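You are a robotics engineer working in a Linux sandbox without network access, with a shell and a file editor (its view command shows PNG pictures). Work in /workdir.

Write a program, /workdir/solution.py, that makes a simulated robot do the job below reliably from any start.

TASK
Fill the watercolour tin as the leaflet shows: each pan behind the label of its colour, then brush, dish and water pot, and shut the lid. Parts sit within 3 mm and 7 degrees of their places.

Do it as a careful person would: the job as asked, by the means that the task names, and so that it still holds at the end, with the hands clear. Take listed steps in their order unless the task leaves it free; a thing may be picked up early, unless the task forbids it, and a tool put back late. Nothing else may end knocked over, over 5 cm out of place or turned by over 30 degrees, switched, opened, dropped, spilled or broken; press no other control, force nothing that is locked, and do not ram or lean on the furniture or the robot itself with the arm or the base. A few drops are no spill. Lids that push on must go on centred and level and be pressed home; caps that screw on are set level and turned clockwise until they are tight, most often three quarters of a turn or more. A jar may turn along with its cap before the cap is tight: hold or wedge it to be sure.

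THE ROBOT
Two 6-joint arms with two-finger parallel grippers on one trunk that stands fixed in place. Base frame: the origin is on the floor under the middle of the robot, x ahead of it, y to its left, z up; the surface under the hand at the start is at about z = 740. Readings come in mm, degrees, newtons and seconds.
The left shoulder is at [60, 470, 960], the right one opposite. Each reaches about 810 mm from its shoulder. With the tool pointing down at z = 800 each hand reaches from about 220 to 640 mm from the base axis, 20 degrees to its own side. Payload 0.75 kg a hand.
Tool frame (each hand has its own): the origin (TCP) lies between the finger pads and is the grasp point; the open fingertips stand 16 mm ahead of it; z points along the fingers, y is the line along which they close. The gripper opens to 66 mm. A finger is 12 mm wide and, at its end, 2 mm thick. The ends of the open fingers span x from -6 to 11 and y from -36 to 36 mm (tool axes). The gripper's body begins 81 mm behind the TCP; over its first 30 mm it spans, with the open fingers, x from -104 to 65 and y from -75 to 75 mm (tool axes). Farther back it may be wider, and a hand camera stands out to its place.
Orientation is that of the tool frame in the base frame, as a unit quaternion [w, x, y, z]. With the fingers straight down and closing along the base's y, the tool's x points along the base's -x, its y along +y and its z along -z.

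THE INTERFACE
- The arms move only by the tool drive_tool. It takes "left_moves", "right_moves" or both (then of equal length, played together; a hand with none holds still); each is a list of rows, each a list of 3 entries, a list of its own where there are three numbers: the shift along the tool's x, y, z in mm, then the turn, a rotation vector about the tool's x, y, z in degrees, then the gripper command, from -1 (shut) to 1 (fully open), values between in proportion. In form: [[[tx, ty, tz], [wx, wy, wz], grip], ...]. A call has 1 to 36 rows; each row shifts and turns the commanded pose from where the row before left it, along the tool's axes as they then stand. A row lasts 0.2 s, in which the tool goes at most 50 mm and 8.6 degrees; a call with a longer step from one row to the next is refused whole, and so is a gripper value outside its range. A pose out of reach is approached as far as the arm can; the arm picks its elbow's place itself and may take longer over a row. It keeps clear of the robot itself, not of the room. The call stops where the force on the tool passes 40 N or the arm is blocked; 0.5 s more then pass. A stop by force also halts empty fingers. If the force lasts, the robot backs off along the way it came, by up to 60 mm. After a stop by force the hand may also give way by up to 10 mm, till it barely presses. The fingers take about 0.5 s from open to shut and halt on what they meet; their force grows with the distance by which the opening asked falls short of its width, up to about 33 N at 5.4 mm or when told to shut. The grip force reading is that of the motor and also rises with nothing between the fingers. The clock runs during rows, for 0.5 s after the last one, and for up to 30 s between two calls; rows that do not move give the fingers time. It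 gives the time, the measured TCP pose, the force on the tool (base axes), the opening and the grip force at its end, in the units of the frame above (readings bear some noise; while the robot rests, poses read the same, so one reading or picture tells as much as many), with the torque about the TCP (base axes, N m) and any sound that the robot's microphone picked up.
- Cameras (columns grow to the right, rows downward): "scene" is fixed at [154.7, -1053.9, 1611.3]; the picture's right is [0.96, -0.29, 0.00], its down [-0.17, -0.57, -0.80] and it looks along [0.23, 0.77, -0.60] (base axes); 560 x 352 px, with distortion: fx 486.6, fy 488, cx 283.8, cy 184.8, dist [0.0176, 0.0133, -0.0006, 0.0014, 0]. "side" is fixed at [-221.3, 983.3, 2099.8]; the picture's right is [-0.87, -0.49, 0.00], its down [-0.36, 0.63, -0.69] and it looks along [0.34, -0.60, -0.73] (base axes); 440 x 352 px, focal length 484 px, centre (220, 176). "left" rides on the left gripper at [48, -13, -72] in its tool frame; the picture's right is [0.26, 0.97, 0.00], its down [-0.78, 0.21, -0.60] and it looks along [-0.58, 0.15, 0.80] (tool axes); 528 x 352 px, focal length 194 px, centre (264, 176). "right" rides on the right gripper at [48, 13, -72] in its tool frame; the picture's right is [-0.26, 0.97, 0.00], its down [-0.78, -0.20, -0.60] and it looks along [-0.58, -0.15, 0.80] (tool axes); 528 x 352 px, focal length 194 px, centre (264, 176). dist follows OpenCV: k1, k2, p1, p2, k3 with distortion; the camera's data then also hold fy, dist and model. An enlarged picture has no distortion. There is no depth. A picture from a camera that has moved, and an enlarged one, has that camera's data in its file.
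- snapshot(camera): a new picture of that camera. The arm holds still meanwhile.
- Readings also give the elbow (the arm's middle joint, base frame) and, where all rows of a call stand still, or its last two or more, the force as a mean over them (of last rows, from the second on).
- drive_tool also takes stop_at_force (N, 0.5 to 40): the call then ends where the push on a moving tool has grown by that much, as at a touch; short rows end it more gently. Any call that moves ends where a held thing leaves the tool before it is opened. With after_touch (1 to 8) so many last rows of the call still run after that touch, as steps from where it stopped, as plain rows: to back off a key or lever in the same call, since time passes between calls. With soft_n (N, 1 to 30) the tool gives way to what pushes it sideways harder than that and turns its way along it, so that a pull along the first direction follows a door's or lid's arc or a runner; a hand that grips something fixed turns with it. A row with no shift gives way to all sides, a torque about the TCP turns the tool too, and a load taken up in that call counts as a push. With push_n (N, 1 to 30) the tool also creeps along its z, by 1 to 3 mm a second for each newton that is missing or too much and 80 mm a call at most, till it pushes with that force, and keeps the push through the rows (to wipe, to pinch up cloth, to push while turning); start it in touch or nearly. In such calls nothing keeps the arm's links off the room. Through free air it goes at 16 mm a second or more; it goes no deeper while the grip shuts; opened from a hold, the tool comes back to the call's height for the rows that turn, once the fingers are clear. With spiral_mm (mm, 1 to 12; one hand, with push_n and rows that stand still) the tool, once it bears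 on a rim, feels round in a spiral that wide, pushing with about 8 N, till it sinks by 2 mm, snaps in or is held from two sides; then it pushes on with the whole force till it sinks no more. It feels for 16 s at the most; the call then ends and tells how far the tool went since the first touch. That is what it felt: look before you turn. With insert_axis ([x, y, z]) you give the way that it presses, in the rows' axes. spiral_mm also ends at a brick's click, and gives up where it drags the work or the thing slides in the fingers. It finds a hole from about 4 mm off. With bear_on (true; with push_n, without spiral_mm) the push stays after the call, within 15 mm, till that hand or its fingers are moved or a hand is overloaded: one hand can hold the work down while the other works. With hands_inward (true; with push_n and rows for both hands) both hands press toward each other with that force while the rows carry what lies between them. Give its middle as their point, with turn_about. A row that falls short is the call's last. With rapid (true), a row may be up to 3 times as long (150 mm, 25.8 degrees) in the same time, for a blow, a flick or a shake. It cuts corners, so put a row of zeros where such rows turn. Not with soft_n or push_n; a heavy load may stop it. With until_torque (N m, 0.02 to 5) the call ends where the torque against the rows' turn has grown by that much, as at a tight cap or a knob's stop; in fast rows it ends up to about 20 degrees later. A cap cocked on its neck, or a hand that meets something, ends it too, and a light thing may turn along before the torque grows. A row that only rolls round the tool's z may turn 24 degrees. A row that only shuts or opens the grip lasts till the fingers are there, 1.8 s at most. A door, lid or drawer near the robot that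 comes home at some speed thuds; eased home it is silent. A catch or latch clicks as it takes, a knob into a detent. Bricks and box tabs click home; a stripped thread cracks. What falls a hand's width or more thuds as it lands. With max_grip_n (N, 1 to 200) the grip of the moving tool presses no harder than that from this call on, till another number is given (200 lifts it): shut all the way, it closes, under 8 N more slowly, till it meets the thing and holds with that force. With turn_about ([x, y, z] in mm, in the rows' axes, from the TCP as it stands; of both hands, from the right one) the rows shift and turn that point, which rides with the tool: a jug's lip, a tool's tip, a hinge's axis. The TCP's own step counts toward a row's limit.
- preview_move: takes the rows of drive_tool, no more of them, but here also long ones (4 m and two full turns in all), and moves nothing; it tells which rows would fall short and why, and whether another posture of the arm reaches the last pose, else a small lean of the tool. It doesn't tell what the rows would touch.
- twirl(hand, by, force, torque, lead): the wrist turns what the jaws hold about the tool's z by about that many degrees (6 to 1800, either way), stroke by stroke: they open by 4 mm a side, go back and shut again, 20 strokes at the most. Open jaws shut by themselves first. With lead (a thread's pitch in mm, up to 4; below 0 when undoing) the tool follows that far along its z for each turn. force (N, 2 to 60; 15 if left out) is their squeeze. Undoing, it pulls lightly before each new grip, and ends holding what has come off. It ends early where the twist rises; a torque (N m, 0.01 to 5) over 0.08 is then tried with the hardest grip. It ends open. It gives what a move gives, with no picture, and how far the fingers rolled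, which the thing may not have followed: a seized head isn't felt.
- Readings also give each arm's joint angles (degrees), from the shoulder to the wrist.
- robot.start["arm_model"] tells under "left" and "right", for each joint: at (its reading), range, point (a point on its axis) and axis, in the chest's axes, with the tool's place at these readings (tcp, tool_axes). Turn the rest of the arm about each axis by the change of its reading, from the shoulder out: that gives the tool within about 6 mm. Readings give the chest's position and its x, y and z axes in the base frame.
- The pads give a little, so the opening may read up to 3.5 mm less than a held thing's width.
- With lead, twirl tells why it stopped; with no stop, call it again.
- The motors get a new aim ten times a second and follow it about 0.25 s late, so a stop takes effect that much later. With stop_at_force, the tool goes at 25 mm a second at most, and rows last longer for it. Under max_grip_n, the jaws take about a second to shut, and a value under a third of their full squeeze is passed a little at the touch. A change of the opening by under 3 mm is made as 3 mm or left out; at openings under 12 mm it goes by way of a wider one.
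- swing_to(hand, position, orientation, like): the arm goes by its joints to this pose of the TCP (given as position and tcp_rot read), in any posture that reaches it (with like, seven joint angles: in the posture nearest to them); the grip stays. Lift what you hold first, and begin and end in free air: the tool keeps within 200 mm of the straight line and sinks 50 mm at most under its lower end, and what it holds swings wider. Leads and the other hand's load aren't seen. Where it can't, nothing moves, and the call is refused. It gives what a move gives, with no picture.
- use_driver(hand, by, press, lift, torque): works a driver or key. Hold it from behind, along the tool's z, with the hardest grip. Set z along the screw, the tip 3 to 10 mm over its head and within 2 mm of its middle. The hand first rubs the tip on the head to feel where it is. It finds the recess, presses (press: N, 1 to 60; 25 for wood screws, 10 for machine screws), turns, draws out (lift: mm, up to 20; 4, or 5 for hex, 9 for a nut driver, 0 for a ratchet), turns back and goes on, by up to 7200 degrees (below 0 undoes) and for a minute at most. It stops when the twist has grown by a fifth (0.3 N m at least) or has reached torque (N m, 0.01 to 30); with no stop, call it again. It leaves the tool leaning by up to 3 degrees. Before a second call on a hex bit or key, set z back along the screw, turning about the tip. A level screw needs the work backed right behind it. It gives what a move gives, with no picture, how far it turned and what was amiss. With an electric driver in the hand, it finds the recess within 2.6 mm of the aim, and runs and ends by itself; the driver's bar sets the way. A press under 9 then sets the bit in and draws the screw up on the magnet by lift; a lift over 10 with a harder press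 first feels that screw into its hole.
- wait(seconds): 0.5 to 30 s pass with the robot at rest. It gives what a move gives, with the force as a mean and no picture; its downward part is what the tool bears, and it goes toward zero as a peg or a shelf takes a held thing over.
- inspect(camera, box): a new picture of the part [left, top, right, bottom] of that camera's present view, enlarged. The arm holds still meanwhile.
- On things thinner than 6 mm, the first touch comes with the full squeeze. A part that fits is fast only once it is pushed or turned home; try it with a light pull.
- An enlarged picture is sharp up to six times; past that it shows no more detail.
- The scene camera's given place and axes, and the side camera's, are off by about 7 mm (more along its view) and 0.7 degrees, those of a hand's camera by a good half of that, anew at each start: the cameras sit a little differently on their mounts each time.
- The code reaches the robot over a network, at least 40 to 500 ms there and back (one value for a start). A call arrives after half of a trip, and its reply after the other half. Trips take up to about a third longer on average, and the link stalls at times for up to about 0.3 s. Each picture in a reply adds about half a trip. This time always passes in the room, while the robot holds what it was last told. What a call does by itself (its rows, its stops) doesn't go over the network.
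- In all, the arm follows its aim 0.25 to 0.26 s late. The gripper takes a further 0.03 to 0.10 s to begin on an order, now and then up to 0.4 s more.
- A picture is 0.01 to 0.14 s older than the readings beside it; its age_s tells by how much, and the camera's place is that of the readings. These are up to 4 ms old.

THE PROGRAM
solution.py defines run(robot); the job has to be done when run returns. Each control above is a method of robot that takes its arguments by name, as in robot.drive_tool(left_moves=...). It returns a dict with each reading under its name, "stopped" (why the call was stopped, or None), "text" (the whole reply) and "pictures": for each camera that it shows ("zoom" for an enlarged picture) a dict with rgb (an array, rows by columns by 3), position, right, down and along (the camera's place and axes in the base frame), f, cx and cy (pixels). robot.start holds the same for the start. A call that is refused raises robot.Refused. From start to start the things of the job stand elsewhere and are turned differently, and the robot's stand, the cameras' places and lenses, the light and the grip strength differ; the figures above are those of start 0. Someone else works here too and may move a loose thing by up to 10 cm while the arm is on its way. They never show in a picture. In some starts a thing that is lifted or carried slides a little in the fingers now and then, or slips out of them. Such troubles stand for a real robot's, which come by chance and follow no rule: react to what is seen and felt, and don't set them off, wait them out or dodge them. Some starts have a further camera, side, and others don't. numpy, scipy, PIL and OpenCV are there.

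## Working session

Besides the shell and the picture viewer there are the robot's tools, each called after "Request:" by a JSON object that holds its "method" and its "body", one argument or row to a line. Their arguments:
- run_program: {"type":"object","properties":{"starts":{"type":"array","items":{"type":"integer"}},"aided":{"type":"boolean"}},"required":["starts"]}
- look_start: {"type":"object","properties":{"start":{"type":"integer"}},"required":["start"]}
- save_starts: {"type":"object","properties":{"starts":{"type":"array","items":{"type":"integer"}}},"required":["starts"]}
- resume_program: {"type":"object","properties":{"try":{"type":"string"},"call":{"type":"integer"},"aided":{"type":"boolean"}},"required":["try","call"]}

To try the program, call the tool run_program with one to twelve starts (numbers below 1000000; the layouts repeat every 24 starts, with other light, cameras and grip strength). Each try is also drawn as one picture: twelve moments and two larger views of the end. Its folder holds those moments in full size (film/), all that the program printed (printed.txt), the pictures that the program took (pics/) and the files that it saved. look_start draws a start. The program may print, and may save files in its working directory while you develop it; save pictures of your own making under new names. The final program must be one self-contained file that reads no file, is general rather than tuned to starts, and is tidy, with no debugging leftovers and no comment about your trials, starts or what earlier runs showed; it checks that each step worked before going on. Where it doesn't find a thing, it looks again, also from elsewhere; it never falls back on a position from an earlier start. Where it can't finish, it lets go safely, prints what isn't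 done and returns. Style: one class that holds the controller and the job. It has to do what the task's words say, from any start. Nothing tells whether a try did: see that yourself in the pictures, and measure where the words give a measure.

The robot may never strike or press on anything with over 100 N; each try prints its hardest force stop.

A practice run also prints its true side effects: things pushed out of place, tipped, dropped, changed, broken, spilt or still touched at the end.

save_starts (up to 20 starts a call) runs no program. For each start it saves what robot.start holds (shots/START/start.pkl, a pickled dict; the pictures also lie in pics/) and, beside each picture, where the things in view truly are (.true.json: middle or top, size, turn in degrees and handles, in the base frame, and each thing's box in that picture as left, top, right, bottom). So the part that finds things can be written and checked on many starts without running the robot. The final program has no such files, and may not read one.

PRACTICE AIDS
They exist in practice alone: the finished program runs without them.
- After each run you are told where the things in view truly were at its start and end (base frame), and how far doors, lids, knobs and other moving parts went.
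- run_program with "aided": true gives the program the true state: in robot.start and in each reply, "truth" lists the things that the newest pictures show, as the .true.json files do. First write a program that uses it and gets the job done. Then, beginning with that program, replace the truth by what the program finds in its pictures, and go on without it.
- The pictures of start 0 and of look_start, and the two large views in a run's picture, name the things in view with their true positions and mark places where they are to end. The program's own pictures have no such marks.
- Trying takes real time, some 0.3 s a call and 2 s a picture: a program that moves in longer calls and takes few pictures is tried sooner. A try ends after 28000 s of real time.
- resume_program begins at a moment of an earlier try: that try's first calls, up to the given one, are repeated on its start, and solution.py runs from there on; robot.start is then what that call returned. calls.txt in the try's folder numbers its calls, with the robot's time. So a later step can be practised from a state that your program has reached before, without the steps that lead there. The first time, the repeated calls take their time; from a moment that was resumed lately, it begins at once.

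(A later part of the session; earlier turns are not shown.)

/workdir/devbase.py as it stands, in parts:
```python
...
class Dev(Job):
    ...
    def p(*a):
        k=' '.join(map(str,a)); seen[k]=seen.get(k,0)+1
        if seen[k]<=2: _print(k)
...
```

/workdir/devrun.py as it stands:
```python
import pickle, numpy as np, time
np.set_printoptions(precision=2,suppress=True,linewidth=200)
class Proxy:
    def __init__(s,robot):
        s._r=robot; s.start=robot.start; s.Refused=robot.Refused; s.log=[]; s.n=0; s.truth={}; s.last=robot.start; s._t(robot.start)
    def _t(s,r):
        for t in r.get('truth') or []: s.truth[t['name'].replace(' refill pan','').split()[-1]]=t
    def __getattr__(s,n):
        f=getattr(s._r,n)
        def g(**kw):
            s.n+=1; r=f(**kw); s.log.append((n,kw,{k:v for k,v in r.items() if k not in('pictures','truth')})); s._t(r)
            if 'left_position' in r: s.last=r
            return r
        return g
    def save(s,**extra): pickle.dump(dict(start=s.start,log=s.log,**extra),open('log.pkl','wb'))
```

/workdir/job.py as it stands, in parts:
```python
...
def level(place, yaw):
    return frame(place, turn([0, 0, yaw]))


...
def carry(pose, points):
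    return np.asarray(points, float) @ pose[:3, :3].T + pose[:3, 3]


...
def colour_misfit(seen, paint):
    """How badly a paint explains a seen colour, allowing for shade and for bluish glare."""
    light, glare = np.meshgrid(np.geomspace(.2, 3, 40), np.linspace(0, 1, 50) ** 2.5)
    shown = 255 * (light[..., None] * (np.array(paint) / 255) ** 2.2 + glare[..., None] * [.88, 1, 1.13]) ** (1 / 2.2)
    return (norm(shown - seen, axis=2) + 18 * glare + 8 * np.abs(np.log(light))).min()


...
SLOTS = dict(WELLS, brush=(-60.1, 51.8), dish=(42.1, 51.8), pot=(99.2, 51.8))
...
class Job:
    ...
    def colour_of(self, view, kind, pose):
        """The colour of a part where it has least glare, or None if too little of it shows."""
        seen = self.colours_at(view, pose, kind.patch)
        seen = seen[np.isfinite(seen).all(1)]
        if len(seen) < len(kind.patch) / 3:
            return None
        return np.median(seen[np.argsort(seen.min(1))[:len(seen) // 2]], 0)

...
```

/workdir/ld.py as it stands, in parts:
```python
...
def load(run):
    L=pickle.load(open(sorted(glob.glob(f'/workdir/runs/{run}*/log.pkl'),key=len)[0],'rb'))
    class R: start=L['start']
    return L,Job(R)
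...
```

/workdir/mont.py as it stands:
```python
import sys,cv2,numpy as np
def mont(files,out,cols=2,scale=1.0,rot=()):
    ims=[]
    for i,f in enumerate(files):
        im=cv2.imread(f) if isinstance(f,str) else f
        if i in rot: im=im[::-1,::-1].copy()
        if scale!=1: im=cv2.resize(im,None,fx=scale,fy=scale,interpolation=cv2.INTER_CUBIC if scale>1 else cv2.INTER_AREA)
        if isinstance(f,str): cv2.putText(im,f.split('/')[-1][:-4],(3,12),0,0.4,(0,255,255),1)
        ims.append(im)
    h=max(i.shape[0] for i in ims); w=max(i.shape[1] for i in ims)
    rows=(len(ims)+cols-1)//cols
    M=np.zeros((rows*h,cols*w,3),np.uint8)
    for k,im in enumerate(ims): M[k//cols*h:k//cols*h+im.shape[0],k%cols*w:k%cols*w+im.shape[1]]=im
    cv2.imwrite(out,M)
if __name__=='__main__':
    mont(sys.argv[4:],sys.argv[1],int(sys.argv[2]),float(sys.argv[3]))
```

```bash
cd /workdir; sed -n 880,1345p job.py
```

```text
        for (i, part), (k, thing) in product(enumerate(loose), enumerate(things)):
            possible = thing.kind is part.kind and self.may_lie_at(part, thing.pose)
            costs[i, k] = (thing.trust * colour_misfit(thing.colour, part.paint) + thing.doubt
                           + 12 * self.missed_at(part, thing.pose) + 99 * (not possible))
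        for part, k in zip(loose, linear_sum_assignment(costs)[1]):
            part.pose, part.colour = (things[k].pose, things[k].colour) if k < len(things) else (None, None)

    def scan_at(self, x, y, unrest=0.):
        """Scans a place; with unrest, from a viewpoint that is varied at random."""
        dx, dy, distance, yaw = unrest * self.random.uniform([-30, -30, -80, -15], [30, 30, 0, 45])
        target = np.array([x + dx, y + dy, BOARD])
        arm = self.nearest_arm(target)
        view = self.look_from_above(arm, target, 270 + distance, (yaw - 105) * arm.side, 1.5)
        if view:
            self.scan(view, target)

    def find(self, part):
        """Looks for a part, first around where it last was and then all over the table."""
        places = [(x, self.tin[1, 3] + y) for y in (305, -305, 200, -200, 420, -420, 90, -90) for x in (340, 540)]
        if part.last is not None:
            around = [(0, 0), (-70, 70), (70, -70), (70, 70), (-70, -70)]
            places = [part.last[:2] + shift for shift in around] + sorted(places, key=lambda p: norm(p - part.last[:2]))
        for x, y in places:
            self.scan_at(x, y, min(part.tries / 3, 1))
            if part.pose is not None and not self.missed_at(part, part.pose):
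                return
        part.misses.clear()
        if part.pose is None:
            raise Trouble('it is not to be seen')

    def lose(self, part, place):
        part.pose, part.last, part.rest, part.seated = None, place[:3, 3], None, False

    # Planning

    @staticmethod
    def width(kind, hold):
        return float(np.abs(hold[1, :2]) @ kind.size[:2]) if kind in (PAN, DISH) else kind.size[1]

    def strain(self, arm, hand):
        """How awkward a pose is: a hand works best upright, with its camera on the side of its shoulder."""
        wrist = self.wrist(arm, hand)
        if norm(wrist) > REACH + 2 * RESERVE:
            return np.inf
        tilt = tilt_of(hand)
        return tilt + 2 * max(tilt - 25, 0) + 4 * (1 + hand[:2, 0] @ wrist[:2] / norm(wrist[:2]))

    def crowding(self, arm, part, hand, opening):
        """How much a pose lacks reach, of which plans keep a reserve, and room for the fingers and the hand."""
        reserves = RESERVE * (np.arange(2) + (arm.part is part))
        stretch = next((cost for cost, reserve in zip((0, 70), reserves)
                        if self.reaches(arm, hand, REACH + reserve, 10 - .6 * reserve)), None)
        if stretch is None:
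            return np.inf
        points = self.hull(hand, opening)
        boxes = [(self.tin @ pose, size) for pose, size in TIN_WALLS]
        boxes += [(self.tin @ other.slot if other.seated else other.pose, other.kind.size) for other in self.parts
                  if other is not part and (other.seated or other.pose is not None)]
        room = min(distance_to_box(points, *box) for box in boxes)
        by_lid = distance_to_box(points, self.lid(LID_OPEN), LID_SIZE)
        return stretch + 8 * max(3 - room, 0) + 3 * max(14 - by_lid, 0)

    def free_spots(self, part):
        """Places on the bare mat in front of the tin where one hand can leave a part for the other, with costs."""
        length, width, height = part.kind.size
        ground = lattice(np.arange(-length / 2 - 6, length / 2 + 7, 4), np.linspace(-1, 1, 12) * (12 + width / 2),
                         (-height,))
        others = [other for other in self.parts if other is not part and other.pose is not None and not other.seated]
        finisher, spots = self.nearest_arm(carry(self.tin, part.slot[:3, 3])), []
        for x, y, yaw in product(range(-150, 151, 30), (-118, -134), (0, 30, -30, 60, -60)):
            spot = level([*carry(self.tin, [x, y, 0])[:2], TABLE + height], yaw_of(self.tin) + yaw)
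            red, green, blue = self.colours_at(self.mat, spot, ground).T + 15
            taken = any(distance_to_box(carry(spot, ground), other.pose, other.kind.size) < 8 for other in others)
            if np.mean(green > 1.08 * np.sqrt(red * blue)) > .97 and not taken:
                stretch = norm(spot[:2, 3] - finisher.points[1, :2])
                remote = .35 * max(stretch - 570, 0) + .15 * max(abs(x) - 120, 0) - .1 * (y + 118)
                spots.append((35 + 40 * part.relays + remote + (yaw / 25) ** 2, spot))
        return spots

    def destination(self, arm, part, hold, spots, limit=np.inf, aside=False):
        """The best place to bring a part held like this: its cost, its pose and whether it is the part's slot."""
        options = []
        for cost, place, home in [(1000 * aside, self.tin @ part.slot, True)] + [(*spot, False) for spot in spots]:
            for alike in part.kind.alike if cost < limit else ():
                hand = place @ alike @ inv(hold)
                outside = max(abs(carry(inv(self.tin), carry(hand, arm.eye[:3, 3]))[0]) - 110, 0) if home else 0
                options.append((cost + self.strain(arm, hand) + .08 * outside, hand, place @ alike, home))
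        best = limit, None, False
        for cost, hand, place, home in sorted(options, key=lambda option: option[0]):
            if cost < best[0]:
                cost += self.crowding(arm, part, raised(hand, 2), self.width(part.kind, hold) + 8)
                best = min(best, (cost, place, home), key=lambda option: option[0])
        return best

    def plan(self, part, spots):
        """The best way to take a part: its cost, the arm, the hand's pose on the part and the fingers' opening."""
        kind, options = part.kind, []
        floor = INSERT + .5 if part.pose[2, 3] - kind.size[2] > TABLE + 4 else TABLE
        slacks = (7,) if self.over_tin(part.pose[:3, 3]) else (12, 7)
        for arm, side, lean, slack in product(self.arms, kind.sides, (0, 8, 15, 20, 25, 30, 35, 40), slacks):
            grasp = side @ raised(frame(kind.grip, pointing_down(0, lean)), 5 * np.sin(np.radians(lean)))
            width = self.width(kind, inv(grasp))
            cost = (.3 * self.strain(arm, part.pose @ grasp) + .6 * (width - kind.size[1]) + 2 * (slacks[0] - slack)
                    + 1.1 * abs(side[0, 3] - kind.sides[0][0, 3])
                    + self.random.uniform(0, 8) * np.clip(part.tries - 3, 0, 4))
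            options.append((cost, arm, grasp, width + slack))
        best = 240, None, None, None
        for cost, arm, grasp, opening in sorted(options, key=lambda option: option[0]):
            if cost < best[0]:
                sunk = max(floor - self.hull(part.pose @ grasp, opening)[:, 2].min(), 0) * (kind is BRUSH)
                grasp = raised(grasp, sunk)
                cost += self.crowding(arm, part, part.pose @ grasp, opening) + 8 * sunk
                more, place, _ = self.destination(arm, part, inv(grasp), spots, best[0] - cost)
                if place is not None:
                    best = cost + more, arm, grasp, opening
        return best

    def mat_spots(self, arm, part):
        if gap(self.surveyed, self.tin)[0] > 25:
            self.survey_tin(arm)
        return self.free_spots(part)

    # Picking and placing

    def take(self, part):
        """Finds a part, makes sure of it from close by and grips it."""
        if part.pose is None:
            self.find(part)
        cost, arm, grasp, opening = self.plan(part, [])
        if cost > 35:
            cost, arm, grasp, opening = self.plan(part, self.mat_spots(self.arm, part))
        if arm is None:
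            self.lose(part, part.pose)
            raise Trouble('no hand can take it')
        self.engage(arm)
        arm.grip = opening / 33 - 1
        self.travel(arm, self.within_reach(arm, raised(part.pose @ grasp, 45)))
        self.confirm(arm, part, 6, 7, 4)
        for _ in range(3):
            self.ease(arm, raised(part.pose @ grasp, 15))
            before = part.pose
            self.confirm(arm, part, 1, 1.5, 1)
            if gap(before, part.pose)[0] < 4:
                break
        self.ease(arm, part.pose @ grasp, .15)
        if self.lower(arm, part.pose @ grasp, np.inf, 0) > 3.5:
            self.lose(part, part.pose)
            raise Trouble('the fingers did not get down beside it')
        error = inv(self.hand(arm)) @ part.pose @ grasp
        arm.hold = frame(error[:3, 3] * [1, 0, 1], turn(turn_of(error) * [0, 1, 0])) @ inv(grasp)
        arm.part, part.last = part, part.pose[:3, 3]
        self.set_opening(arm, 0)
        self.check_grip(arm)
        return arm

    def fetch(self, part):
        arm = self.take(part)
        self.move(arm, self.within_reach(arm, raised(self.hand(arm), 30)), step=12)
        self.see_hold(arm)

    def slide(self, part):
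        """Shifts the brush along its groove."""
        shift = (part.slot - part.rest)[0, 3] - .5
        arm = self.take(part)
        goal = raised(frame(shift * self.tin[:3, 0]) @ self.hand(arm), 1.5)
        for _ in range(3):
            if norm(self.ease(arm, goal)[:2]) < 1:
                break
        self.let_go(arm)
        self.verify(part)

    def confirm(self, arm, part, yaw, shift, height):
        """Measures a loose part from close by and checks its colour."""
        kind, view = part.kind, self.look_at(arm, part.kind, part.pose)
        tilt = .3 + min(tilt_of(part.pose), 2)
        on_mat = level([*part.pose[:2, 3], TABLE + kind.size[2]], yaw_of(part.pose))
        pose = self.see_part(view, kind, .56, .96 if kind is BRUSH else .6,
                             (0, part.pose, [tilt, tilt, yaw, shift, shift, height]),
                             (.03, on_mat, [.3, .3, 8, 9, 9, 2]), (.12, part.pose, [6, 6, 8, 9, 9, 5]))
        if pose is None or self.over_tin(pose[:3, 3]) and pose[2, 3] < INSERT + kind.seat - 4:
            part.misses.append(part.pose)
            self.lose(part, part.pose if part.last is None else frame(part.last))
            raise Trouble('it is not where it was')
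        part.pose, colour = pose, self.colour_of(view, kind, pose)
        if kind is BRUSH and self.bristles(view, pose @ REVERSED) > max(self.bristles(view, pose), 0) + .12:
            part.pose = pose @ REVERSED
            raise Trouble('it lies the other way round')
        if colour is not None and kind is PAN:
            self.name_things([SimpleNamespace(kind=PAN, pose=pose, colour=colour, trust=1.6, doubt=0)])
            if part.pose is not pose:
                raise Trouble('the pan that was taken for it has another colour')

    def check_grip(self, arm):
        if abs(arm.opening + 1 - self.width(arm.part.kind, arm.hold)) > 4:
            raise Trouble('it is not properly in the fingers')

    def see_hold(self, arm):
        """Follows the held part if it has clearly slid or turned between the fingers."""
        self.check_grip(arm)
        kind, hand = arm.part.kind, self.hand(arm)
        guess, loose = hand @ arm.hold, [.5, 8, .5, 4, .3, 4]
        pose = self.see_part(self.look_at(arm, kind, guess), kind, .5, .8, (0, guess, [.1, .3, .1, .2, .1, .2], hand),
                             (.1, guess, [.1, .3, .1, 4, .1, .2], hand), (.15, guess, loose, hand),
                             (.15, guess, loose, hand, slice(-64, None)))
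        if pose is not None:
            arm.hold = inv(hand) @ pose

    def see_both(self, arm, shift):
        """Measures the held part and the tin. Returns how far the tin is from where it was thought."""
        self.see_hold(arm)
        tin = self.see_tin(self.look(arm), .6, shift / 3, shift, 1.2, self.load(arm))
        if tin is None:
            self.survey_tin(arm)
            return np.inf
        moved, self.tin = norm(carry(tin, arm.part.slot[:3, 3]) - carry(self.tin, arm.part.slot[:3, 3])), tin
        return moved

    def deliver(self, arm, aside=False):
        """Brings the held part home, or aside to where it can be taken anew if this hand cannot."""
        part = arm.part
        for _ in range(5):
            cost, place, home = self.destination(arm, part, arm.hold, [], aside=aside)
            if cost > 35:
                cost, place, home = self.destination(arm, part, arm.hold, self.mat_spots(arm, part), aside=aside)
            if place is None:
                return self.put_back(arm)
            alike = inv(part.slot) @ inv(self.tin) @ place
            over = inv(self.tin) @ place
            over[1:3, 3] = -35 if home else -70, part.kind.size[2] + 32
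            self.travel(arm, self.within_reach(arm, self.tin @ over @ inv(arm.hold)))
            if self.see_both(arm, 9) > 20:
                continue
            if not home:
                return self.set_down(arm, level([*carry(self.tin, (inv(self.tin) @ place)[:3, 3])[:2], place[2, 3]], 0)
                                     @ frame(rotation=place[:3, :3]))
            if self.insert(arm, alike):
                self.let_go(arm)
                return self.verify(part, arm)
        raise Trouble('it could not be brought to its place')

    def insert(self, arm, alike):
        """Presses the held part into its slot, or holds the brush just over it, as its groove would catch a fingertip.
        Returns False if the tin has gone."""
        part = arm.part
        depth = part.kind.size[2] - part.kind.seat

        def goal(height, shift=(0, 0)):
            return self.tin @ frame([*shift, height]) @ part.slot @ alike @ inv(arm.hold)

        self.move(arm, self.within_reach(arm, goal(depth + 22)))
        for shift in ((0, 0), (0, 0), (1.3, 0), (-1.3, 0), (0, 1.2), (0, -1.2)):
            for _ in range(3):
                self.ease(arm, goal(depth + 11, shift))
                moved = self.see_both(arm, 3)
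                if moved > 20:
                    return False
                if moved < 3:
                    break
            stop = max(-self.hull(inv(self.tin) @ goal(0), arm.opening + 8)[:, 2].min(), 0)
            last = stop + 1.2 if part.kind is BRUSH else -3.5
            if self.lower(arm, goal(0, shift), depth + 1, last) < max(min(stop + 2, 5), last + 3):
                return True
            self.move(arm, self.within_reach(arm, goal(depth + 20)), step=8)
        raise Trouble('it does not go into its slot')

    def let_go(self, arm):
        part, hand = arm.part, self.hand(arm)
        arm.part, part.pose, part.last = None, hand @ arm.hold, (hand @ arm.hold)[:3, 3]
        for slack, height in ((8, 15), (2, 25)):
            self.set_opening(arm, self.width(part.kind, arm.hold) + slack)
            self.move(arm, self.within_reach(arm, raised(hand, height)), step=5)
            if (self.hand(arm) - hand)[2, 3] > 4:
                arm.grip = 1.
                return self.move(arm, self.within_reach(arm, raised(hand, 38)), step=12)
        raise Trouble('a finger is caught')

    def set_down(self, arm, place):
        part = arm.part
        self.move(arm, self.within_reach(arm, raised(place @ inv(arm.hold), 35)), raised(place @ inv(arm.hold), 15))
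        self.ease(arm, raised(place @ inv(arm.hold), -2.5), 0)
        self.let_go(arm)
        part.pose, part.relays = level([*part.pose[:2, 3], place[2, 3]], yaw_of(part.pose)), part.relays + 1
        self.confirm(arm, part, 2, 3, 2)

    def put_back(self, arm):
        self.travel(arm, self.within_reach(arm, raised(arm.part.pose @ inv(arm.hold), 45)))
        self.set_down(arm, arm.part.pose)

    def see_slot(self, part, arm):
        """Yields pictures of a slot in which the tin was measured; the first from where an arm stands, if one is
        given. Where the brush lies along its groove shows only from the side."""
        brush, outline = part.kind is BRUSH, corners(*part.kind.size[:2], part.kind.seat + 2)
        for yaw in (90, 60, 120):
            place = carry(self.tin, part.slot[:3, 3] + brush * np.array([5, -30, 0]))
            if arm and not brush:
                view = self.look_at(arm, part.kind, self.tin @ part.slot, 1.5)
            else:
                arm = self.nearest_arm(place)
                view = self.look_from_above(arm, place, 165, yaw_of(self.tin) + yaw if brush else -yaw * arm.side, 1.5)
            tin = self.see_tin(view, .6, 1.5, 4, 1.2, [(self.tin @ part.slot, outline)]) if view else None
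            if tin is None:
                self.survey_tin(arm)
            else:
                self.tin = tin
                yield view
            arm = None

    def verify(self, part, arm=None):
        """Looks whether a part is home, and once more from elsewhere if that is in doubt."""
        length, margins, part.seated, part.rest = 2.3 if part.seated else 1.8, [], False, None
        for view in self.see_slot(part, arm):
            if part.kind is BRUSH:
                part.pose = self.see_part(view, BRUSH, .58, 1, (0, self.tin @ part.slot, [4, 4, 2, 6, 2, 2.5]))
                if part.pose is not None and self.bristles(view, part.pose) > .1:
                    part.rest = inv(self.tin) @ part.pose
                    part.seated = self.in_groove(part, length)
                    return
                continue
            pose, margin = self.see_seat(view, part)
            if pose is not None:
                if not margins or abs(margin) > abs(margins[0]):
                    part.rest = inv(self.tin) @ pose
                margins.append(margin)
                part.pose, part.seated = self.tin @ part.rest, sum(margins) > (-.025 if margins[1:] else .01)
                if part.seated or margins[1:]:
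                    return
        self.lose(part, self.tin @ part.slot)

    @staticmethod
    def in_groove(brush, length):
        """Whether the brush rests level in its groove, no farther off along it than a given length."""
        error = inv(brush.slot) @ brush.rest
        return norm(error[:2, 3] / [length, 2.3]) < 1 and error[2, 3] < 2.2 and tilt_of(error) < 4.5

    # The lid

    def fork(self, arm, style, angle, behind=0, away=0):
        """A hand that comes in from its own side and has the lid's edge between its open fingers."""
        radius, lean, yaw = style
        place = carry(frame(HINGE, turn([-angle, 0, 0])), [(max(yaw - 8, 0) * .4 - 112) * arm.side, -radius, 0])
        rotation = pointing_down(90 - (90 - yaw) * arm.side, lean)
        return self.tin @ frame(place + [0, behind, 0], rotation) @ frame([0, 0, -away])

    def raise_lid(self):
        """Swings the lid over its hinge, to where it can be pushed down from above."""
        start = self.lid_angle if self.lid_angle > LID_RAISED else LID_OPEN
        for style, arm in product(FORKS, self.arms):
            if all(self.reaches(arm, self.fork(arm, style, *pose), REACH + 10, 4)
                   for pose in ((start, 23, 70), (start, 23), (95,), (58,), (58, 8, 60))):
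                break
        else:
            raise Trouble('no hand reaches it')
        if arm is not self.arm:
            self.survey_tin(arm)
        self.travel(arm, self.fork(arm, style, start, 23, 70))
        self.move(arm, self.fork(arm, style, start, 23), step=10)
        self.move(arm, *[self.fork(arm, style, angle) for angle in [*np.arange(start - 2, 60, -5), 58]])
        self.move(arm, self.fork(arm, style, 58, 8), self.fork(arm, style, 58, 8, 60), step=8)
        self.lid_angle = LID_RAISED
        self.rise(arm, OVER_LID)

    def on_lid(self, arm, angle, above, lean):
        """A hand with its shut fingertips over the lid's outer face, near the catch."""
        place = carry(inv(self.tin) @ self.lid(angle), [-10 * arm.side, -52, above])
        return self.tin @ frame(place, pointing_down(90 - 70 * arm.side, lean))

    def press_lid(self):
        """Pushes the lid down and presses it home, and feels whether it has come all the way."""
        arm, start = self.nearest_arm(carry(self.tin, [0, -56, 0])), max(self.lid_angle, 4)
        lean = next(lean for lean in range(10, 61, 5) if lean == 60 or all(
            self.reaches(arm, self.on_lid(arm, angle, 10, lean)) for angle in (start, 0)))
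        self.engage(arm)
        arm.grip = -1.
        self.travel(arm, self.within_reach(arm, self.on_lid(arm, start, 40, lean)))
        self.move(arm, *[self.on_lid(arm, angle, 0, lean) for angle in np.arange(start + 4, 4, -4)], step=10)
        for depth in range(-6, 16, 3):
            height = self.ease(arm, self.on_lid(arm, 0, -depth, lean), 0, brief=True)[2] - depth
            if height + depth > 11:
                break
        self.lid_angle, self.pressed = 0, -6 < height < 1.5
        self.rise(arm, TRAVEL + 30)

    def close_lid(self):
        expected = self.lid_angle
        self.survey_tin(self.arm)
        if self.lid_angle > LID_RAISED or self.lid_angle == LID_RAISED and expected == 0:
            self.raise_lid()
        elif self.lid_angle > 3 or not self.pressed:
            self.press_lid()
        else:
            self.shut = True

    # Recovering

    def rise(self, arm, height):
        hand = self.hand(arm)
        self.move(arm, self.within_reach(arm, raised(hand, max(height - hand[2, 3], 5))), step=10)

    def back_off(self):
        """Gets the working arm free after a mishap and notes a part that it has lost."""
        arm = self.arm
        self.anchor(arm)
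        part = arm.part
        if part and abs(arm.opening + 1 - self.width(part.kind, arm.hold)) > 4:
            self.set_opening(arm, min(self.width(part.kind, arm.hold), 40) + 14 if arm.opening < 40 else 66)
            self.lose(part, self.hand(arm))
            arm.part = None
        self.rise(arm, OVER_LID if self.full else TRAVEL + 5)

    def persist(self, name, step, done, attempts):
        """Repeats a step until it has worked."""
        for _ in range(attempts):
            try:
                if not done():
                    step()
            except (Trouble, self.robot.Refused) as trouble:
                print('%s: %s' % (name, trouble))
                try:
                    self.back_off()
                except (Trouble, self.robot.Refused):
                    self.anchor(self.arm)
        return done()

    # The job

    def install(self, part):
        part.tries += 1
        if self.arm.part:
            self.deliver(self.arm, aside=True)
        if part.last is not None and self.over_tin(part.last, 20):
            self.verify(part)
        if part.seated:
            return
        if part.kind is BRUSH and part.rest is not None and self.in_groove(part, 25):
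            self.slide(part)
        else:
            self.fetch(part)
            self.deliver(self.arm)

    def review(self):
        """Makes sure that every part is still home."""
        for part in sorted(self.parts, key=lambda part: part.slot[0, 3] * self.arm.side):
            self.verify(part, self.arm)
        self.full = all(part.seated for part in self.parts)

    def fill(self):
        for part in self.parts:
            if not self.persist(part.name, lambda: self.install(part), lambda: part.seated, 14 - part.tries):
                return
        self.review()

    def run(self):
        for arm in self.arms:
            self.anchor(arm)
        if self.persist('finding the tin', self.prepare, lambda: self.ready, 3):
            if self.persist('filling', self.fill, lambda: self.full, 4):
                self.persist('lid', self.close_lid, lambda: self.shut, 10)
        self.persist('letting go', lambda: self.put_back(self.arm), lambda: not self.arm.part, 3)
        for arm in self.arms:
            self.persist('parking', lambda: self.park(arm), lambda: arm.parked, 2)
        missing = ', '.join(part.name for part in self.parts if not part.seated)
        print('Done.' if self.shut else 'Not done: the lid is not shut. Not in place: %s.' % (missing or 'nothing'))


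def run(robot):
    Job(robot).run()
```

```bash
cd /workdir; cat devbase.py ld.py show.py summ.py; cat dev/stub.py; cat seat4.py; cat dev/exp_drop2.py drops.py
```

```text
from job import *
from devrun import *
import traceback,sys,time,copy,glob
def rel(A,B): D=inv(A)@B; return f'{D[:3,3].round(1)} {turn_of(D).round(1)}'
def tr(P,n):
    if n not in P.truth or 'tin' not in P.truth: return ''
    t=P.truth[n]; tin=P.truth['tin']; T=level(tin['centre'][:2]+[0],tin['yaw'])
    return f"TRUE {t['centre']} tilt {t['tilt']} off {(carry(inv(T),t['centre'])[:2]-SLOTS[n]).round(1)} dyaw {(t['yaw']-tin['yaw']+45)%90-45} tin {tin['centre'][:2]} {tin['yaw']}"
class Dev(Job):
    def __init__(s,robot):
        s.moves=[]; s.views=[]; s.tag=''; s.f=open('trace.txt','w'); super().__init__(robot)
    def say(s,*a): print(f'[{s.robot.n} v{len(s.views)-1} {s.robot.last.get("clock",0):.0f}s]',*a,file=s.f,flush=True)
    steps=None
    def ease(s,arm,g,*a,**k):
        q=arm.joints.copy(); e=super().ease(arm,g,*a,**k); s.moves.append((arm.name,q,arm.joints.copy(),g,e,arm.lag.copy(),sys._getframe(1).f_code.co_name))
        f=s.robot.last[arm.name+'_contact_force']; t=s.robot.last['text']; snd=' '.join(l for l in t.split('\n') if 'click' in l or 'thud' in l or 'sound' in l)
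        if s.steps is not None: s.steps.append(f'({e[0]:.1f} {e[1]:.1f} {e[2]:.1f}|{f[2]:.0f}{snd})')
        else: s.say('  ease',sys._getframe(1).f_code.co_name,f'z{g[2,3]:.1f}',e.round(1),f,snd)
        return e
    def look(s,arm,*a,**k):
        v=super().look(arm,*a,**k); v.arm=arm.name; v.truth=dict(s.robot.truth); v.tag=s.tag+' '+sys._getframe(1+(sys._getframe(1).f_code.co_name=='look_at')).f_code.co_name; v.call=s.robot.n; v.fits=[]; v.calls=[]; s.views.append(v); return v
    def fit(s,view,image,guess,start,edges,*a):
        r=super().fit(view,image,guess,start,edges,*a); s.lastfit=r
        if hasattr(view,'fits'): view.fits.append((r[0],edges))
        return r
    def search(s,*a): r=super().search(*a); s.lastscore=r[1]; return r
    def match(s,view,kind,guess,spread,pivot=None,*a):
        r=super().match(view,kind,guess,spread,pivot,*a); p,h,sh=s.lastfit
        view.calls.append(('part',[n for n,x in KINDS.items() if x is kind][0],guess,spread,pivot,r))
        s.say('  part',sys._getframe(2).f_code.co_name,h,round(sh,2),round(float(s.lastscore),2),rel(guess,r[0]),f'z{r[0][2,3]:.1f}'); return r
    def lower(s,arm,g,c,l):
        s.steps=[]; h=super().lower(arm,g,c,l); s.say('  lower',round(h,1),'last',round(l,1),' '.join(s.steps)); s.steps=None; return h
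    def see_tin(s,view,*a,**k):
        g=s.tin; r=super().see_tin(view,*a,**k); p,h,sh=s.lastfit
        view.calls.append(('tin',[(x.seated,x.rest) for x in s.parts],g,a,k,r))
        s.say('  tin',sys._getframe(1).f_code.co_name,'OK' if r is not None else 'FAIL',h,round(sh,2),round(float(s.lastscore),2),rel(g,r) if r is not None else '',f'z{p[2,3]:.1f} tilt{tilt_of(p):.1f}'); return r
    def calibrate_eye(s,arm): r=super().calibrate_eye(arm); s.say('eye',arm.name,r[0],r[1][:3,3].round(1)); return r
    def calibrate(s,arm): s.tag='cal'; super().calibrate(arm); s.say('offsets',arm.offset.round(1),arm.white); s.tag='scan'
    def scan(s,*a):
        super().scan(*a); s.say('scan',' '.join(f'{p.name}:{p.pose[0,3]:.0f},{p.pose[1,3]:.0f},{yaw_of(p.pose):.0f}/{colour_misfit(p.colour,p.paint):.0f}' for p in s.parts if p.pose is not None and not p.seated))
    def plan(s,part,spots):
        t=time.time(); r=super().plan(part,spots); s.say(' plan',len(spots),round(r[0],1),r[1] and (r[1].name,round(tilt_of(r[2])),round(yaw_of(r[2]))),r[3],f'{time.time()-t:.1f}s'); return r
    limit=2200
    def scan_at(s,*a):
        if s.robot.last.get('clock',0)>s.limit: raise SystemError('too long')
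        return super().scan_at(*a)
    def install(s,part): s.tag=part.name; s.say('INSTALL',part.name); s.checkpoint(); super().install(part)
    def raise_lid(s): s.tag='lid'; s.say('RAISE'); super().raise_lid()
    def press_lid(s): s.tag='lid'; s.say('PRESS'); super().press_lid(); s.say('PRESSED',s.pressed)
    def close_lid(s): s.tag='lid'; s.say('CLOSE'); s.checkpoint(); super().close_lid()
    def review(s): s.tag='review'; s.say('REVIEW'); s.checkpoint(); super().review()
    def prepare(s): super().prepare(); s.say('BASE',[rel(np.eye(4),inv(s.tin)@a.base@s.tin) for a in s.arms])
    def see_face(s,view):
        t=time.time(); r=super().see_face(view); s.say('  face',r is not None,s.lastfit[1:],f'{time.time()-t:.1f}s'); return r
    def survey_tin(s,arm):
        r=super().survey_tin(arm); T=s.robot.truth
        s.say('SURVEY',arm.name,s.tin[:3,3].round(1),round(yaw_of(s.tin),1),'lid',round(s.lid_angle,1),'TRUE',*((T['tin']['centre'],T['tin']['yaw'],T.get('lid',{}).get('now')) if 'tin' in T else ())); return r
    points=None
    def checkpoint(s):
        if s.points is None: s.points={}
        strip=lambda o,*k:{a:copy.deepcopy(b) for a,b in vars(o).items() if a not in k}
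        s.points[s.robot.n]=dict(parts=[strip(p,'kind') for p in s.parts],arms=[dict(strip(a,'part'),part=a.part and a.part.name) for a in s.arms],arm=s.arm.name,
            job={k:getattr(s,k) for k in ('tin','surveyed','mat','lid_angle','shut','ready','full','pressed')})
    def restore(s,c):
        for p,d in zip(s.parts,c['parts']): vars(p).update(d)
        for a,d in zip(s.arms,c['arms']): vars(a).update(d); a.part=a.part and [p for p in s.parts if p.name==a.part][0]
        vars(s).update(c['job']); s.arm=[a for a in s.arms if a.name==c['arm']][0]
    def slide(s,part): s.say('SLIDE'); super().slide(part)
    def see_seat(s,view,part):
        r=super().see_seat(view,part); view.calls.append(('seat',part.name,s.tin,r)); s.say('  seat',part.name,s.lastfit[1],round(s.lastfit[2],2),f'margin {r[1]:.3f}',r[0] is not None and rel(s.tin@part.slot,r[0])); return r
    def verify(s,part,arm=None):
        super().verify(part,arm); s.say(' HOME' if part.seated else ' NOT HOME',part.name,part.rest is not None and rel(part.slot,part.rest),tr(s.robot,part.name))
    def let_go(s,arm):
        n=s.robot.n; z=s.hand(arm)[2,3]; h=inv(s.tin@arm.part.slot)@s.hand(arm)@arm.hold; t=tilt_of(s.hand(arm)); super().let_go(arm); s.say('  LETGO calls',s.robot.n-n,'rose',round(s.hand(arm)[2,3]-z,1),'at',h[:3,3].round(1),f'tilt {t:.0f}')
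    def back_off(s): s.say('TROUBLE',sys.exc_info()[1],s.arm.opening); super().back_off()
KINDS=dict(PAN=PAN,DISH=DISH,POT=POT,BRUSH=BRUSH,PALE_PAN=PALE_PAN)
def main(robot,exp=lambda j,P:j.run(),cls=Dev,resume=None):
    P=Proxy(robot); t=time.time()
    if resume:
        P.old=pickle.load(open(f'/workdir/runs/{resume[0]}/log.pkl','rb')); P.start=P.old['start']; P.n=resume[1]
    j=cls(P)
    if resume and resume[1] in (P.old.get('points') or {}): j.restore(P.old['points'][resume[1]])
    try: exp(j,P)
    except Exception: traceback.print_exc(file=sys.stdout)
    for a in j.arms: a.part=None
    P.save(moves=j.moves,views=j.views,arms=j.arms,points=j.points)
    print(f'real {time.time()-t:.0f}s cpu {time.process_time():.0f}s')
_print=print
def quiet():
    import job; seen={}
    def p(*a):
        k=' '.join(map(str,a)); seen[k]=seen.get(k,0)+1
        if seen[k]<=2: _print(k)
    job.print=p
quiet()
class Dropper(Dev):
    """practice only: lets a carried part go at a random moment"""
    rate=.3; only=None; seed=0
    def __init__(s,robot):
        super().__init__(robot); s.rng=np.random.default_rng(int(abs(robot.start['left_position'][0])*10+abs(robot.start['right_position'][1])*100+np.sum(robot.start['pictures']['scene']['rgb'][0]))+s.seed); s.when=None; s.dropped={}
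    def fetch(s,part):
        n=s.dropped.get(part.name,0)
        s.when=None if n or s.rng.random()>(s.only or {}).get(part.name,s.rate) else int(s.rng.choice([0,1,2],p=[.25,.6,.15]))
        super().fetch(part)
    def move(s,arm,*g,**k):
        s.armed=False
        if arm.part and s.when is not None:
            s.armed=s.when==0; s.when=s.when-1 if s.when else None
        super().move(arm,*g,**k)
    armed=False
    def drive(s,arm,commands,rest=0):
        if not(s.armed and arm.part): return super().drive(arm,commands,rest)
        s.armed=False; s.dropped[arm.part.name]=1; k=int(s.rng.integers(1,len(commands)-1)); w=s.width(arm.part.kind,arm.hold)
        f=s.robot.drive_tool
        def g(**kw):
            rows=kw[arm.name+'_moves']
            rows=rows[:k+3]
            for r in rows[k:k+2]: r[2]=(w+5)/33-1
            kw[arm.name+'_moves']=rows+[[[0,0,0],[0,0,0],-1.]]*3
            del s.robot.drive_tool
            return dict(f(**kw),stopped='the held thing left the tool')
        s.robot.drive_tool=g
        s.say('DROP',arm.part.name,k,len(commands),(inv(s.tin)@commands[k])[:3,3].round())
        super().drive(arm,commands,rest)
    def find(s,part):
        super().find(part); s.say('FOUND',part.name,part.pose[:3,3].round(),round(yaw_of(part.pose)),tr(s.robot,part.name))
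from job import *
import pickle,sys,glob
from mont import mont
np.set_printoptions(precision=2,suppress=True,linewidth=200)
def load(run):
    L=pickle.load(open(sorted(glob.glob(f'/workdir/runs/{run}*/log.pkl'),key=len)[0],'rb'))
    class R: start=L['start']
    return L,Job(R)
def draw(j,v,T,E,k=1,col=(0,255,255),im=None):
    if im is None: im=cv2.resize(v.rgb[...,::-1],None,fx=k,fy=k,interpolation=cv2.INTER_CUBIC)
    for u in j.project(v,T,E[:,:3])*k:
        if np.abs(u).max()<5000: cv2.circle(im,(int(u[0]),int(u[1])),0 if k==1 else 1,col,-1)
    return im
from ld import *
def show(L,j,idx,cols=3,out='pics/m.png',scale=1):
    ims=[]
    for i in idx:
        v=L['views'][i]; im=v.rgb[...,::-1].copy()
        for k,(p,e) in enumerate(getattr(v,'fits',[])):
            if len(e): draw(j,v,p,e,im=im,col=[(0,255,255),(0,0,255),(255,0,255),(255,255,0)][k%4])
        cv2.putText(im,f'{i} {v.tag}',(4,14),0,.5,(0,255,255)); ims.append(im)
    mont(ims,out,cols,scale)
if __name__=='__main__':
    L,j=load(sys.argv[1]); idx=[int(a) for a in sys.argv[2:]]; show(L,j,idx,3 if len(idx)!=4 else 2)
import sys,glob,re,numpy as np
for d in sorted(glob.glob(f'runs/{sys.argv[1]}_start*'),key=lambda s:int(s.split('start')[1])):
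    T=open(d+'/trace.txt').read().split('\n')
    rv=[i for i,l in enumerate(T) if 'REVIEW' in l]
    offs={}
    for l in T[rv[-1] if rv else 0:]:
        m=re.search(r'HOME (\w+) .*off \[(.*?)\] dyaw (\S+)',l)
        if m: offs[m[1]]=(np.hypot(*map(float,m[2].split())),float(m[3]))
    print(d,'max off',max(((round(v[0],1),k) for k,v in offs.items()),default=None),'brush',offs.get('brush'),'installs',sum('INSTALL' in l for l in T),'lowers',sum(' lower ' in l and 'last' in l for l in T),'tinfail',sum('FAIL' in l for l in T))
    for l in T:
        if re.search('TROUBLE|NOT HOME',l): print('   ',l[:200])
import sys; sys.path.insert(0,'/workdir')
from devbase import *
def run(robot): main(robot)
from ld import *
import devbase,time
from multiprocessing import Pool
D=pickle.load(open('seat.pkl','rb'))
L,j=load('045_start126'); del L
P={p.name:p for p in j.parts}
def one(k):
    d=D[k]; j.tin=d['tin']; return j.see_seat(d['view'],P[d['name']])
if __name__=='__main__':
    with Pool(2) as Q: R=Q.map(one,range(len(D)),4)
    for kind in ('PAN','WHITE','DISH','POT'):
        for bad in (0,1):
            A=[(d,r) for d,r in zip(D,R) if (d['z']>1.5)==bad and (d['kind'] if d['name']!='white' else 'WHITE')==kind]
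            S=np.array([r[1] for d,r in A if r[0] is not None])
            print(kind,bad,len(A),'seen',len(S),'margin',np.percentile(S,[0,1,5,25,50,75,95,99,100]).round(3))
    for k,(d,r) in enumerate(zip(D,R)):
        if r[0] is not None and (d['z']<1.5 and r[1]<-.006 or d['z']>1.5 and r[1]>-.025): print(k,d['run'],d['i'],d['name'],d['z'],d['tilt'],d['off'].round(1),round(r[1],3))
import sys; sys.path.insert(0,'/workdir')
from devbase import *
class D(Dropper):
    rate=.75; only={'white':1}; limit=9000
    def install(s,part):
        if part.tries==1 and s.dropped.get(part.name): s.say('LANDED',part.name,s.last_true(part))
        super().install(part)
    def last_true(s,part): return tr(s.robot,part.name)
def exp(j,P):
    for arm in j.arms: j.anchor(arm)
    j.persist('prep',j.prepare,lambda:j.ready,3)
    out=[]
    for part in j.parts:
        ok=j.persist(part.name,lambda:j.install(part),lambda:part.seated,6)
        j.say('RESULT',part.name,ok,part.tries,j.dropped.get(part.name),tr(P,part.name))
        if j.arm.part: j.persist('x',lambda:j.put_back(j.arm),lambda:not j.arm.part,2)
def run(robot):
    import job; job.print=lambda *a:None
    main(robot,exp,D)
import sys,glob,re
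for d in sorted(glob.glob(f'runs/{sys.argv[1]}_*')):
    T=open(d+'/trace.txt').read().split('\n'); print(d); tro=[]; land=''
    for l in T:
        if ' DROP ' in l: drop=l.split('DROP')[1]; tro=[]; land=''; first=l.split(']')[0]
        if 'TROUBLE' in l: tro.append(l.split('TROUBLE')[1].replace(' it is ','').replace(' it ','').strip()[:14])
        if ' LANDED ' in l: land=re.sub(r'.*TRUE \[[^,]*,[^,]*, ([\d.]+)\] (tilt \d+).*',r'z\1 \2',l)
        if ' RESULT ' in l:
            w=l.split('RESULT')[1].split()
            if w[3]=='1' or w[1]=='False':
                m=re.search(r'TRUE \[[^,]*,[^,]*, ([\d.]+)\] (tilt \d+) off (\[.*?\])',l)
                print('  ',w[0],'OK ' if w[1]=='True' else 'BAD',w[2],first if w[3]=='1' else '',re.sub(r'.*\[','[',drop) if w[3]=='1' else '',land,'->',m and m.groups() if w[1]=='False' else '',tro[1:] if w[1]=='False' else '')
            tro=[]; land=''
```

```bash
cd /workdir; grep -n -E "pot|TROUBLE" runs/053_start196/trace.txt | cut -c1-220 | tail -40; cat > colseat.py <<'EOF'
from ld import *
import devbase,re
out=[]
for d in sorted(glob.glob('runs/05[0-3]_*'))+sorted(glob.glob('runs/04[5-9]_*')):
    try: L=pickle.load(open(d+'/log.pkl','rb'))
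    except Exception as e: print(d,e); continue
    class R: start=L['start']
    j=Job(R); P={p.name:p for p in j.parts}
    for i,v in enumerate(L['views']):
        for c in getattr(v,'calls',[]):
            if c[0]=='seat' and c[3][0] is not None:
                part=P[c[1]]; col=j.colour_of(v,part.kind,c[3][0])
                t=v.truth.get(c[1]); tin=v.truth.get('tin')
                off=None
                if t and tin:
                    T=level(tin['centre'][:2]+[0],tin['yaw']); off=norm(carry(inv(T),t['centre'])[:2]-SLOTS[c[1]])
                mis={n:colour_misfit(col,p.paint) for n,p in P.items() if p.kind is part.kind} if col is not None else None
                out.append((d,i,c[1],col,mis,off,t and t['centre'][2],c[3][1]))
pickle.dump(out,open('colseat.pkl','wb')); print(len(out))
EOF
time python colseat.py
```

```text
19:[33 v14 63s] scan green:397,-369,87/10 purple:393,-455,87/10 brush:581,-417,-93/6 dish:486,-374,84/7 pot:468,-444,0/2
20:[35 v15 71s] scan green:397,-369,87/10 purple:391,-454,87/8 brush:581,-416,-93/6 dish:485,-374,87/3 pot:468,-443,0/2
21:[38 v16 84s] scan blue:535,127,126/7 teal:322,163,126/14 green:397,-369,87/10 brown:459,133,78/3 white:398,147,78/2 yellow:379,64,78/10 orange:501,36,78/15 red:318,78,78/10 pink:440,50,78/7 purple:391,-454,87/8 brush:
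22:[40 v17 91s] scan blue:533,125,126/3 teal:322,163,126/14 green:397,-369,87/10 brown:457,129,78/3 white:396,145,78/2 yellow:379,64,78/10 orange:500,34,78/15 red:318,78,78/10 pink:440,50,78/7 purple:391,-454,87/8 brush:
75:[98 v34 188s] TROUBLE the left arm was stopped: stopped in row 7 (left hand): the held thing left the tool; the commanded pose is now the measured one 0.0
84:[110 v38 211s] scan green:397,-369,87/10 brown:457,129,78/3 white:396,145,78/2 yellow:376,64,78/11 orange:496,37,78/10 red:318,78,78/10 pink:435,50,78/7 purple:391,-454,87/8 brush:581,-416,-93/6 dish:485,-374,87/3 pot
85:[112 v39 217s] scan teal:342,32,105/7 green:397,-369,87/10 brown:457,129,78/3 white:392,143,75/2 yellow:375,65,78/11 orange:495,37,78/10 red:313,78,75/8 pink:435,51,78/7 purple:391,-454,87/8 brush:581,-416,-93/6 dish:
383:[511 v147 799s] INSTALL pot
391:[521 v150 820s] TROUBLE the right arm was stopped: stopped in row 8 (right hand): the held thing left the tool; the commanded pose is now the measured one 0.0
392:[524 v150 824s] INSTALL pot
394:[526 v151 828s]   seat pot 84 0.88 margin 0.060 [ 1.2 -0.2 -1.3] [ 0.1 -0.1 -0.1]
395:[526 v151 828s]  HOME pot [ 1.2 -0.2 -1.3] [ 0.1 -0.1 -0.1] TRUE [417.0, -311.0, 755.0] tilt 26 off [ 54.  -78.2] dyaw -32.0 tin [438.0, -157.0] -88.0
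408:[533 v156 835s]   seat pot 44 0.61 margin -0.026 False
410:[535 v157 840s]   seat pot 71 0.74 margin 0.049 [ 0.8 -0.6 -1.1] [-0.   0.   0.1]
411:[535 v157 840s]  HOME pot [ 0.8 -0.6 -1.1] [-0.   0.   0.1] TRUE [417.0, -311.0, 755.0] tilt 26 off [ 54.  -78.2] dyaw -32.0 tin [438.0, -157.0] -88.0
runs/050_start148 [Errno 2] No such file or directory: 'runs/050_start148/log.pkl'
1111
real	0m12.031s
user	0m8.814s
sys	0m2.478s
```

```bash
cd /workdir; cat > colseat2.py <<'EOF'
import pickle,numpy as np
np.set_printoptions(precision=1,suppress=True,linewidth=200)
O=pickle.load(open('colseat.pkl','rb'))
for n in ['blue','teal','green','brown','white','yellow','orange','red','pink','purple','dish','pot']:
    A=[o for o in O if o[2]==n]
    good=[o for o in A if o[5] is not None and o[5]<5]; bad=[o for o in A if o not in [] and not(o[5] is not None and o[5]<5)]
    m=np.array([o[4][n] for o in good if o[4]]); 
    lead=np.array([o[4][n]-min([v for k,v in o[4].items() if k!=n],default=0) for o in good if o[4]])
    print(n,len(good),'none',sum(o[4] is None for o in good),'misfit',np.percentile(m,[0,50,90,99,100]),'lead',np.percentile(lead,[0,50,90,99,100]))
    for o in bad: print('    BAD',o[0],o[1],o[3],o[4] and round(o[4][n],1),o[5] and round(o[5]),o[6],round(o[7],3))
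EOF
python colseat2.py
```

```text
blue 90 none 0 misfit [ 0.7  4.7  9.1 11.5 13.8] lead [-61.9 -46.4 -31.9 -23.  -21.2]
    BAD runs/052_start180 25 [107.  106.3 105.7] 38.1 26 757.0 -0.098
teal 94 none 2 misfit [ 1.6  4.2  6.4 10.1 10.1] lead [-73.3 -56.4 -45.1 -31.2 -23.6]
green 80 none 0 misfit [ 1.9  5.   7.1 11.8 13.5] lead [-62.6 -49.5 -43.9 -20.5 -20. ]
    BAD runs/047_start144 58 [40.5 86.5 37.1] 9.3 5 754.0 -0.11
    BAD runs/047_start144 59 [ 47.5 105.8  43.8] 5.9 5 754.0 -0.183
    BAD runs/047_start144 60 [ 50.1 110.   46.3] 4.9 5 754.0 -0.193
    BAD runs/047_start144 61 [ 48.4 107.1  44.4] 5.6 5 754.0 -0.197
brown 94 none 0 misfit [ 0.9  3.3  5.9 12.6 18.3] lead [-22.8 -16.7 -11.8   2.5   5. ]
    BAD runs/052_start182 198 [167.1 169.5 168.1] 13.1 224 747.0 0.056
    BAD runs/052_start185 183 [126.2 126.5 129.2] 10.2 30 757.0 -0.099
white 103 none 1 misfit [ 0.7  3.8  6.9 10.6 18.6] lead [-20.  -15.  -10.3  -7.6  -6.4]
    BAD runs/051_start179 40 [168.6 170.3 169.2] 3.7 393 756.0 -0.094
yellow 88 none 0 misfit [ 1.4  4.8  8.1 15.4 20.8] lead [-88.1 -63.7 -48.7 -36.  -18. ]
    BAD runs/052_start180 127 [159.5 136.2  19. ] 4.6 6 757.0 -0.21
    BAD runs/052_start180 128 [152.9 132.6   8.3] 5.5 6 757.0 -0.263
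orange 89 none 1 misfit [ 1.7  5.5  9.2 13.8 14.1] lead [-57.3 -39.8 -27.6 -21.9 -19.1]
red 95 none 5 misfit [ 0.8  4.7  8.7 12.8 17.9] lead [-38.9 -29.9 -13.8  -1.9  -1. ]
pink 91 none 0 misfit [ 2.4  7.3 12.2 15.  21.5] lead [-31.1 -25.5 -19.6 -13.7 -10.2]
purple 96 none 0 misfit [ 0.5  3.   6.  16.4 17.4] lead [-45.  -38.2 -28.6  -9.2  -7.6]
    BAD runs/052_start180 249 [70.7 52.  98. ] 8.2 6 754.0 -0.154
    BAD runs/052_start180 250 [ 74.9  51.5 104.8] 7.1 6 754.0 -0.19
    BAD runs/052_start184 275 [ 82.8  51.3 118.9] 3.2 6 754.0 -0.219
    BAD runs/052_start184 276 [ 83.5  46.6 121.3] 3.2 6 754.0 -0.23
dish 95 none 2 misfit [ 0.5  4.   8.1 12.2 17.9] lead [ 0.5  4.   8.1 12.2 17.9]
pot 78 none 4 misfit [ 1.7  7.4 11.5 14.4 14.5] lead [ 1.7  7.4 11.5 14.4 14.5]
    BAD runs/052_start181 539 [154.8 155.6 155.5] 17.9 76 779.0 0.065
    BAD runs/052_start183 348 [158.1 160.6 160.7] 17.3 68 754.0 0.046
    BAD runs/053_start196 151 [142.4 144.5 146.8] 13.5 95 755.0 0.06
    BAD runs/053_start196 157 [170.6 171.9 173.6] 18.7 95 755.0 0.049
```

```bash
cd /workdir; python show.py 053_start196 151 156 157 152
```

```text
(no output)
```

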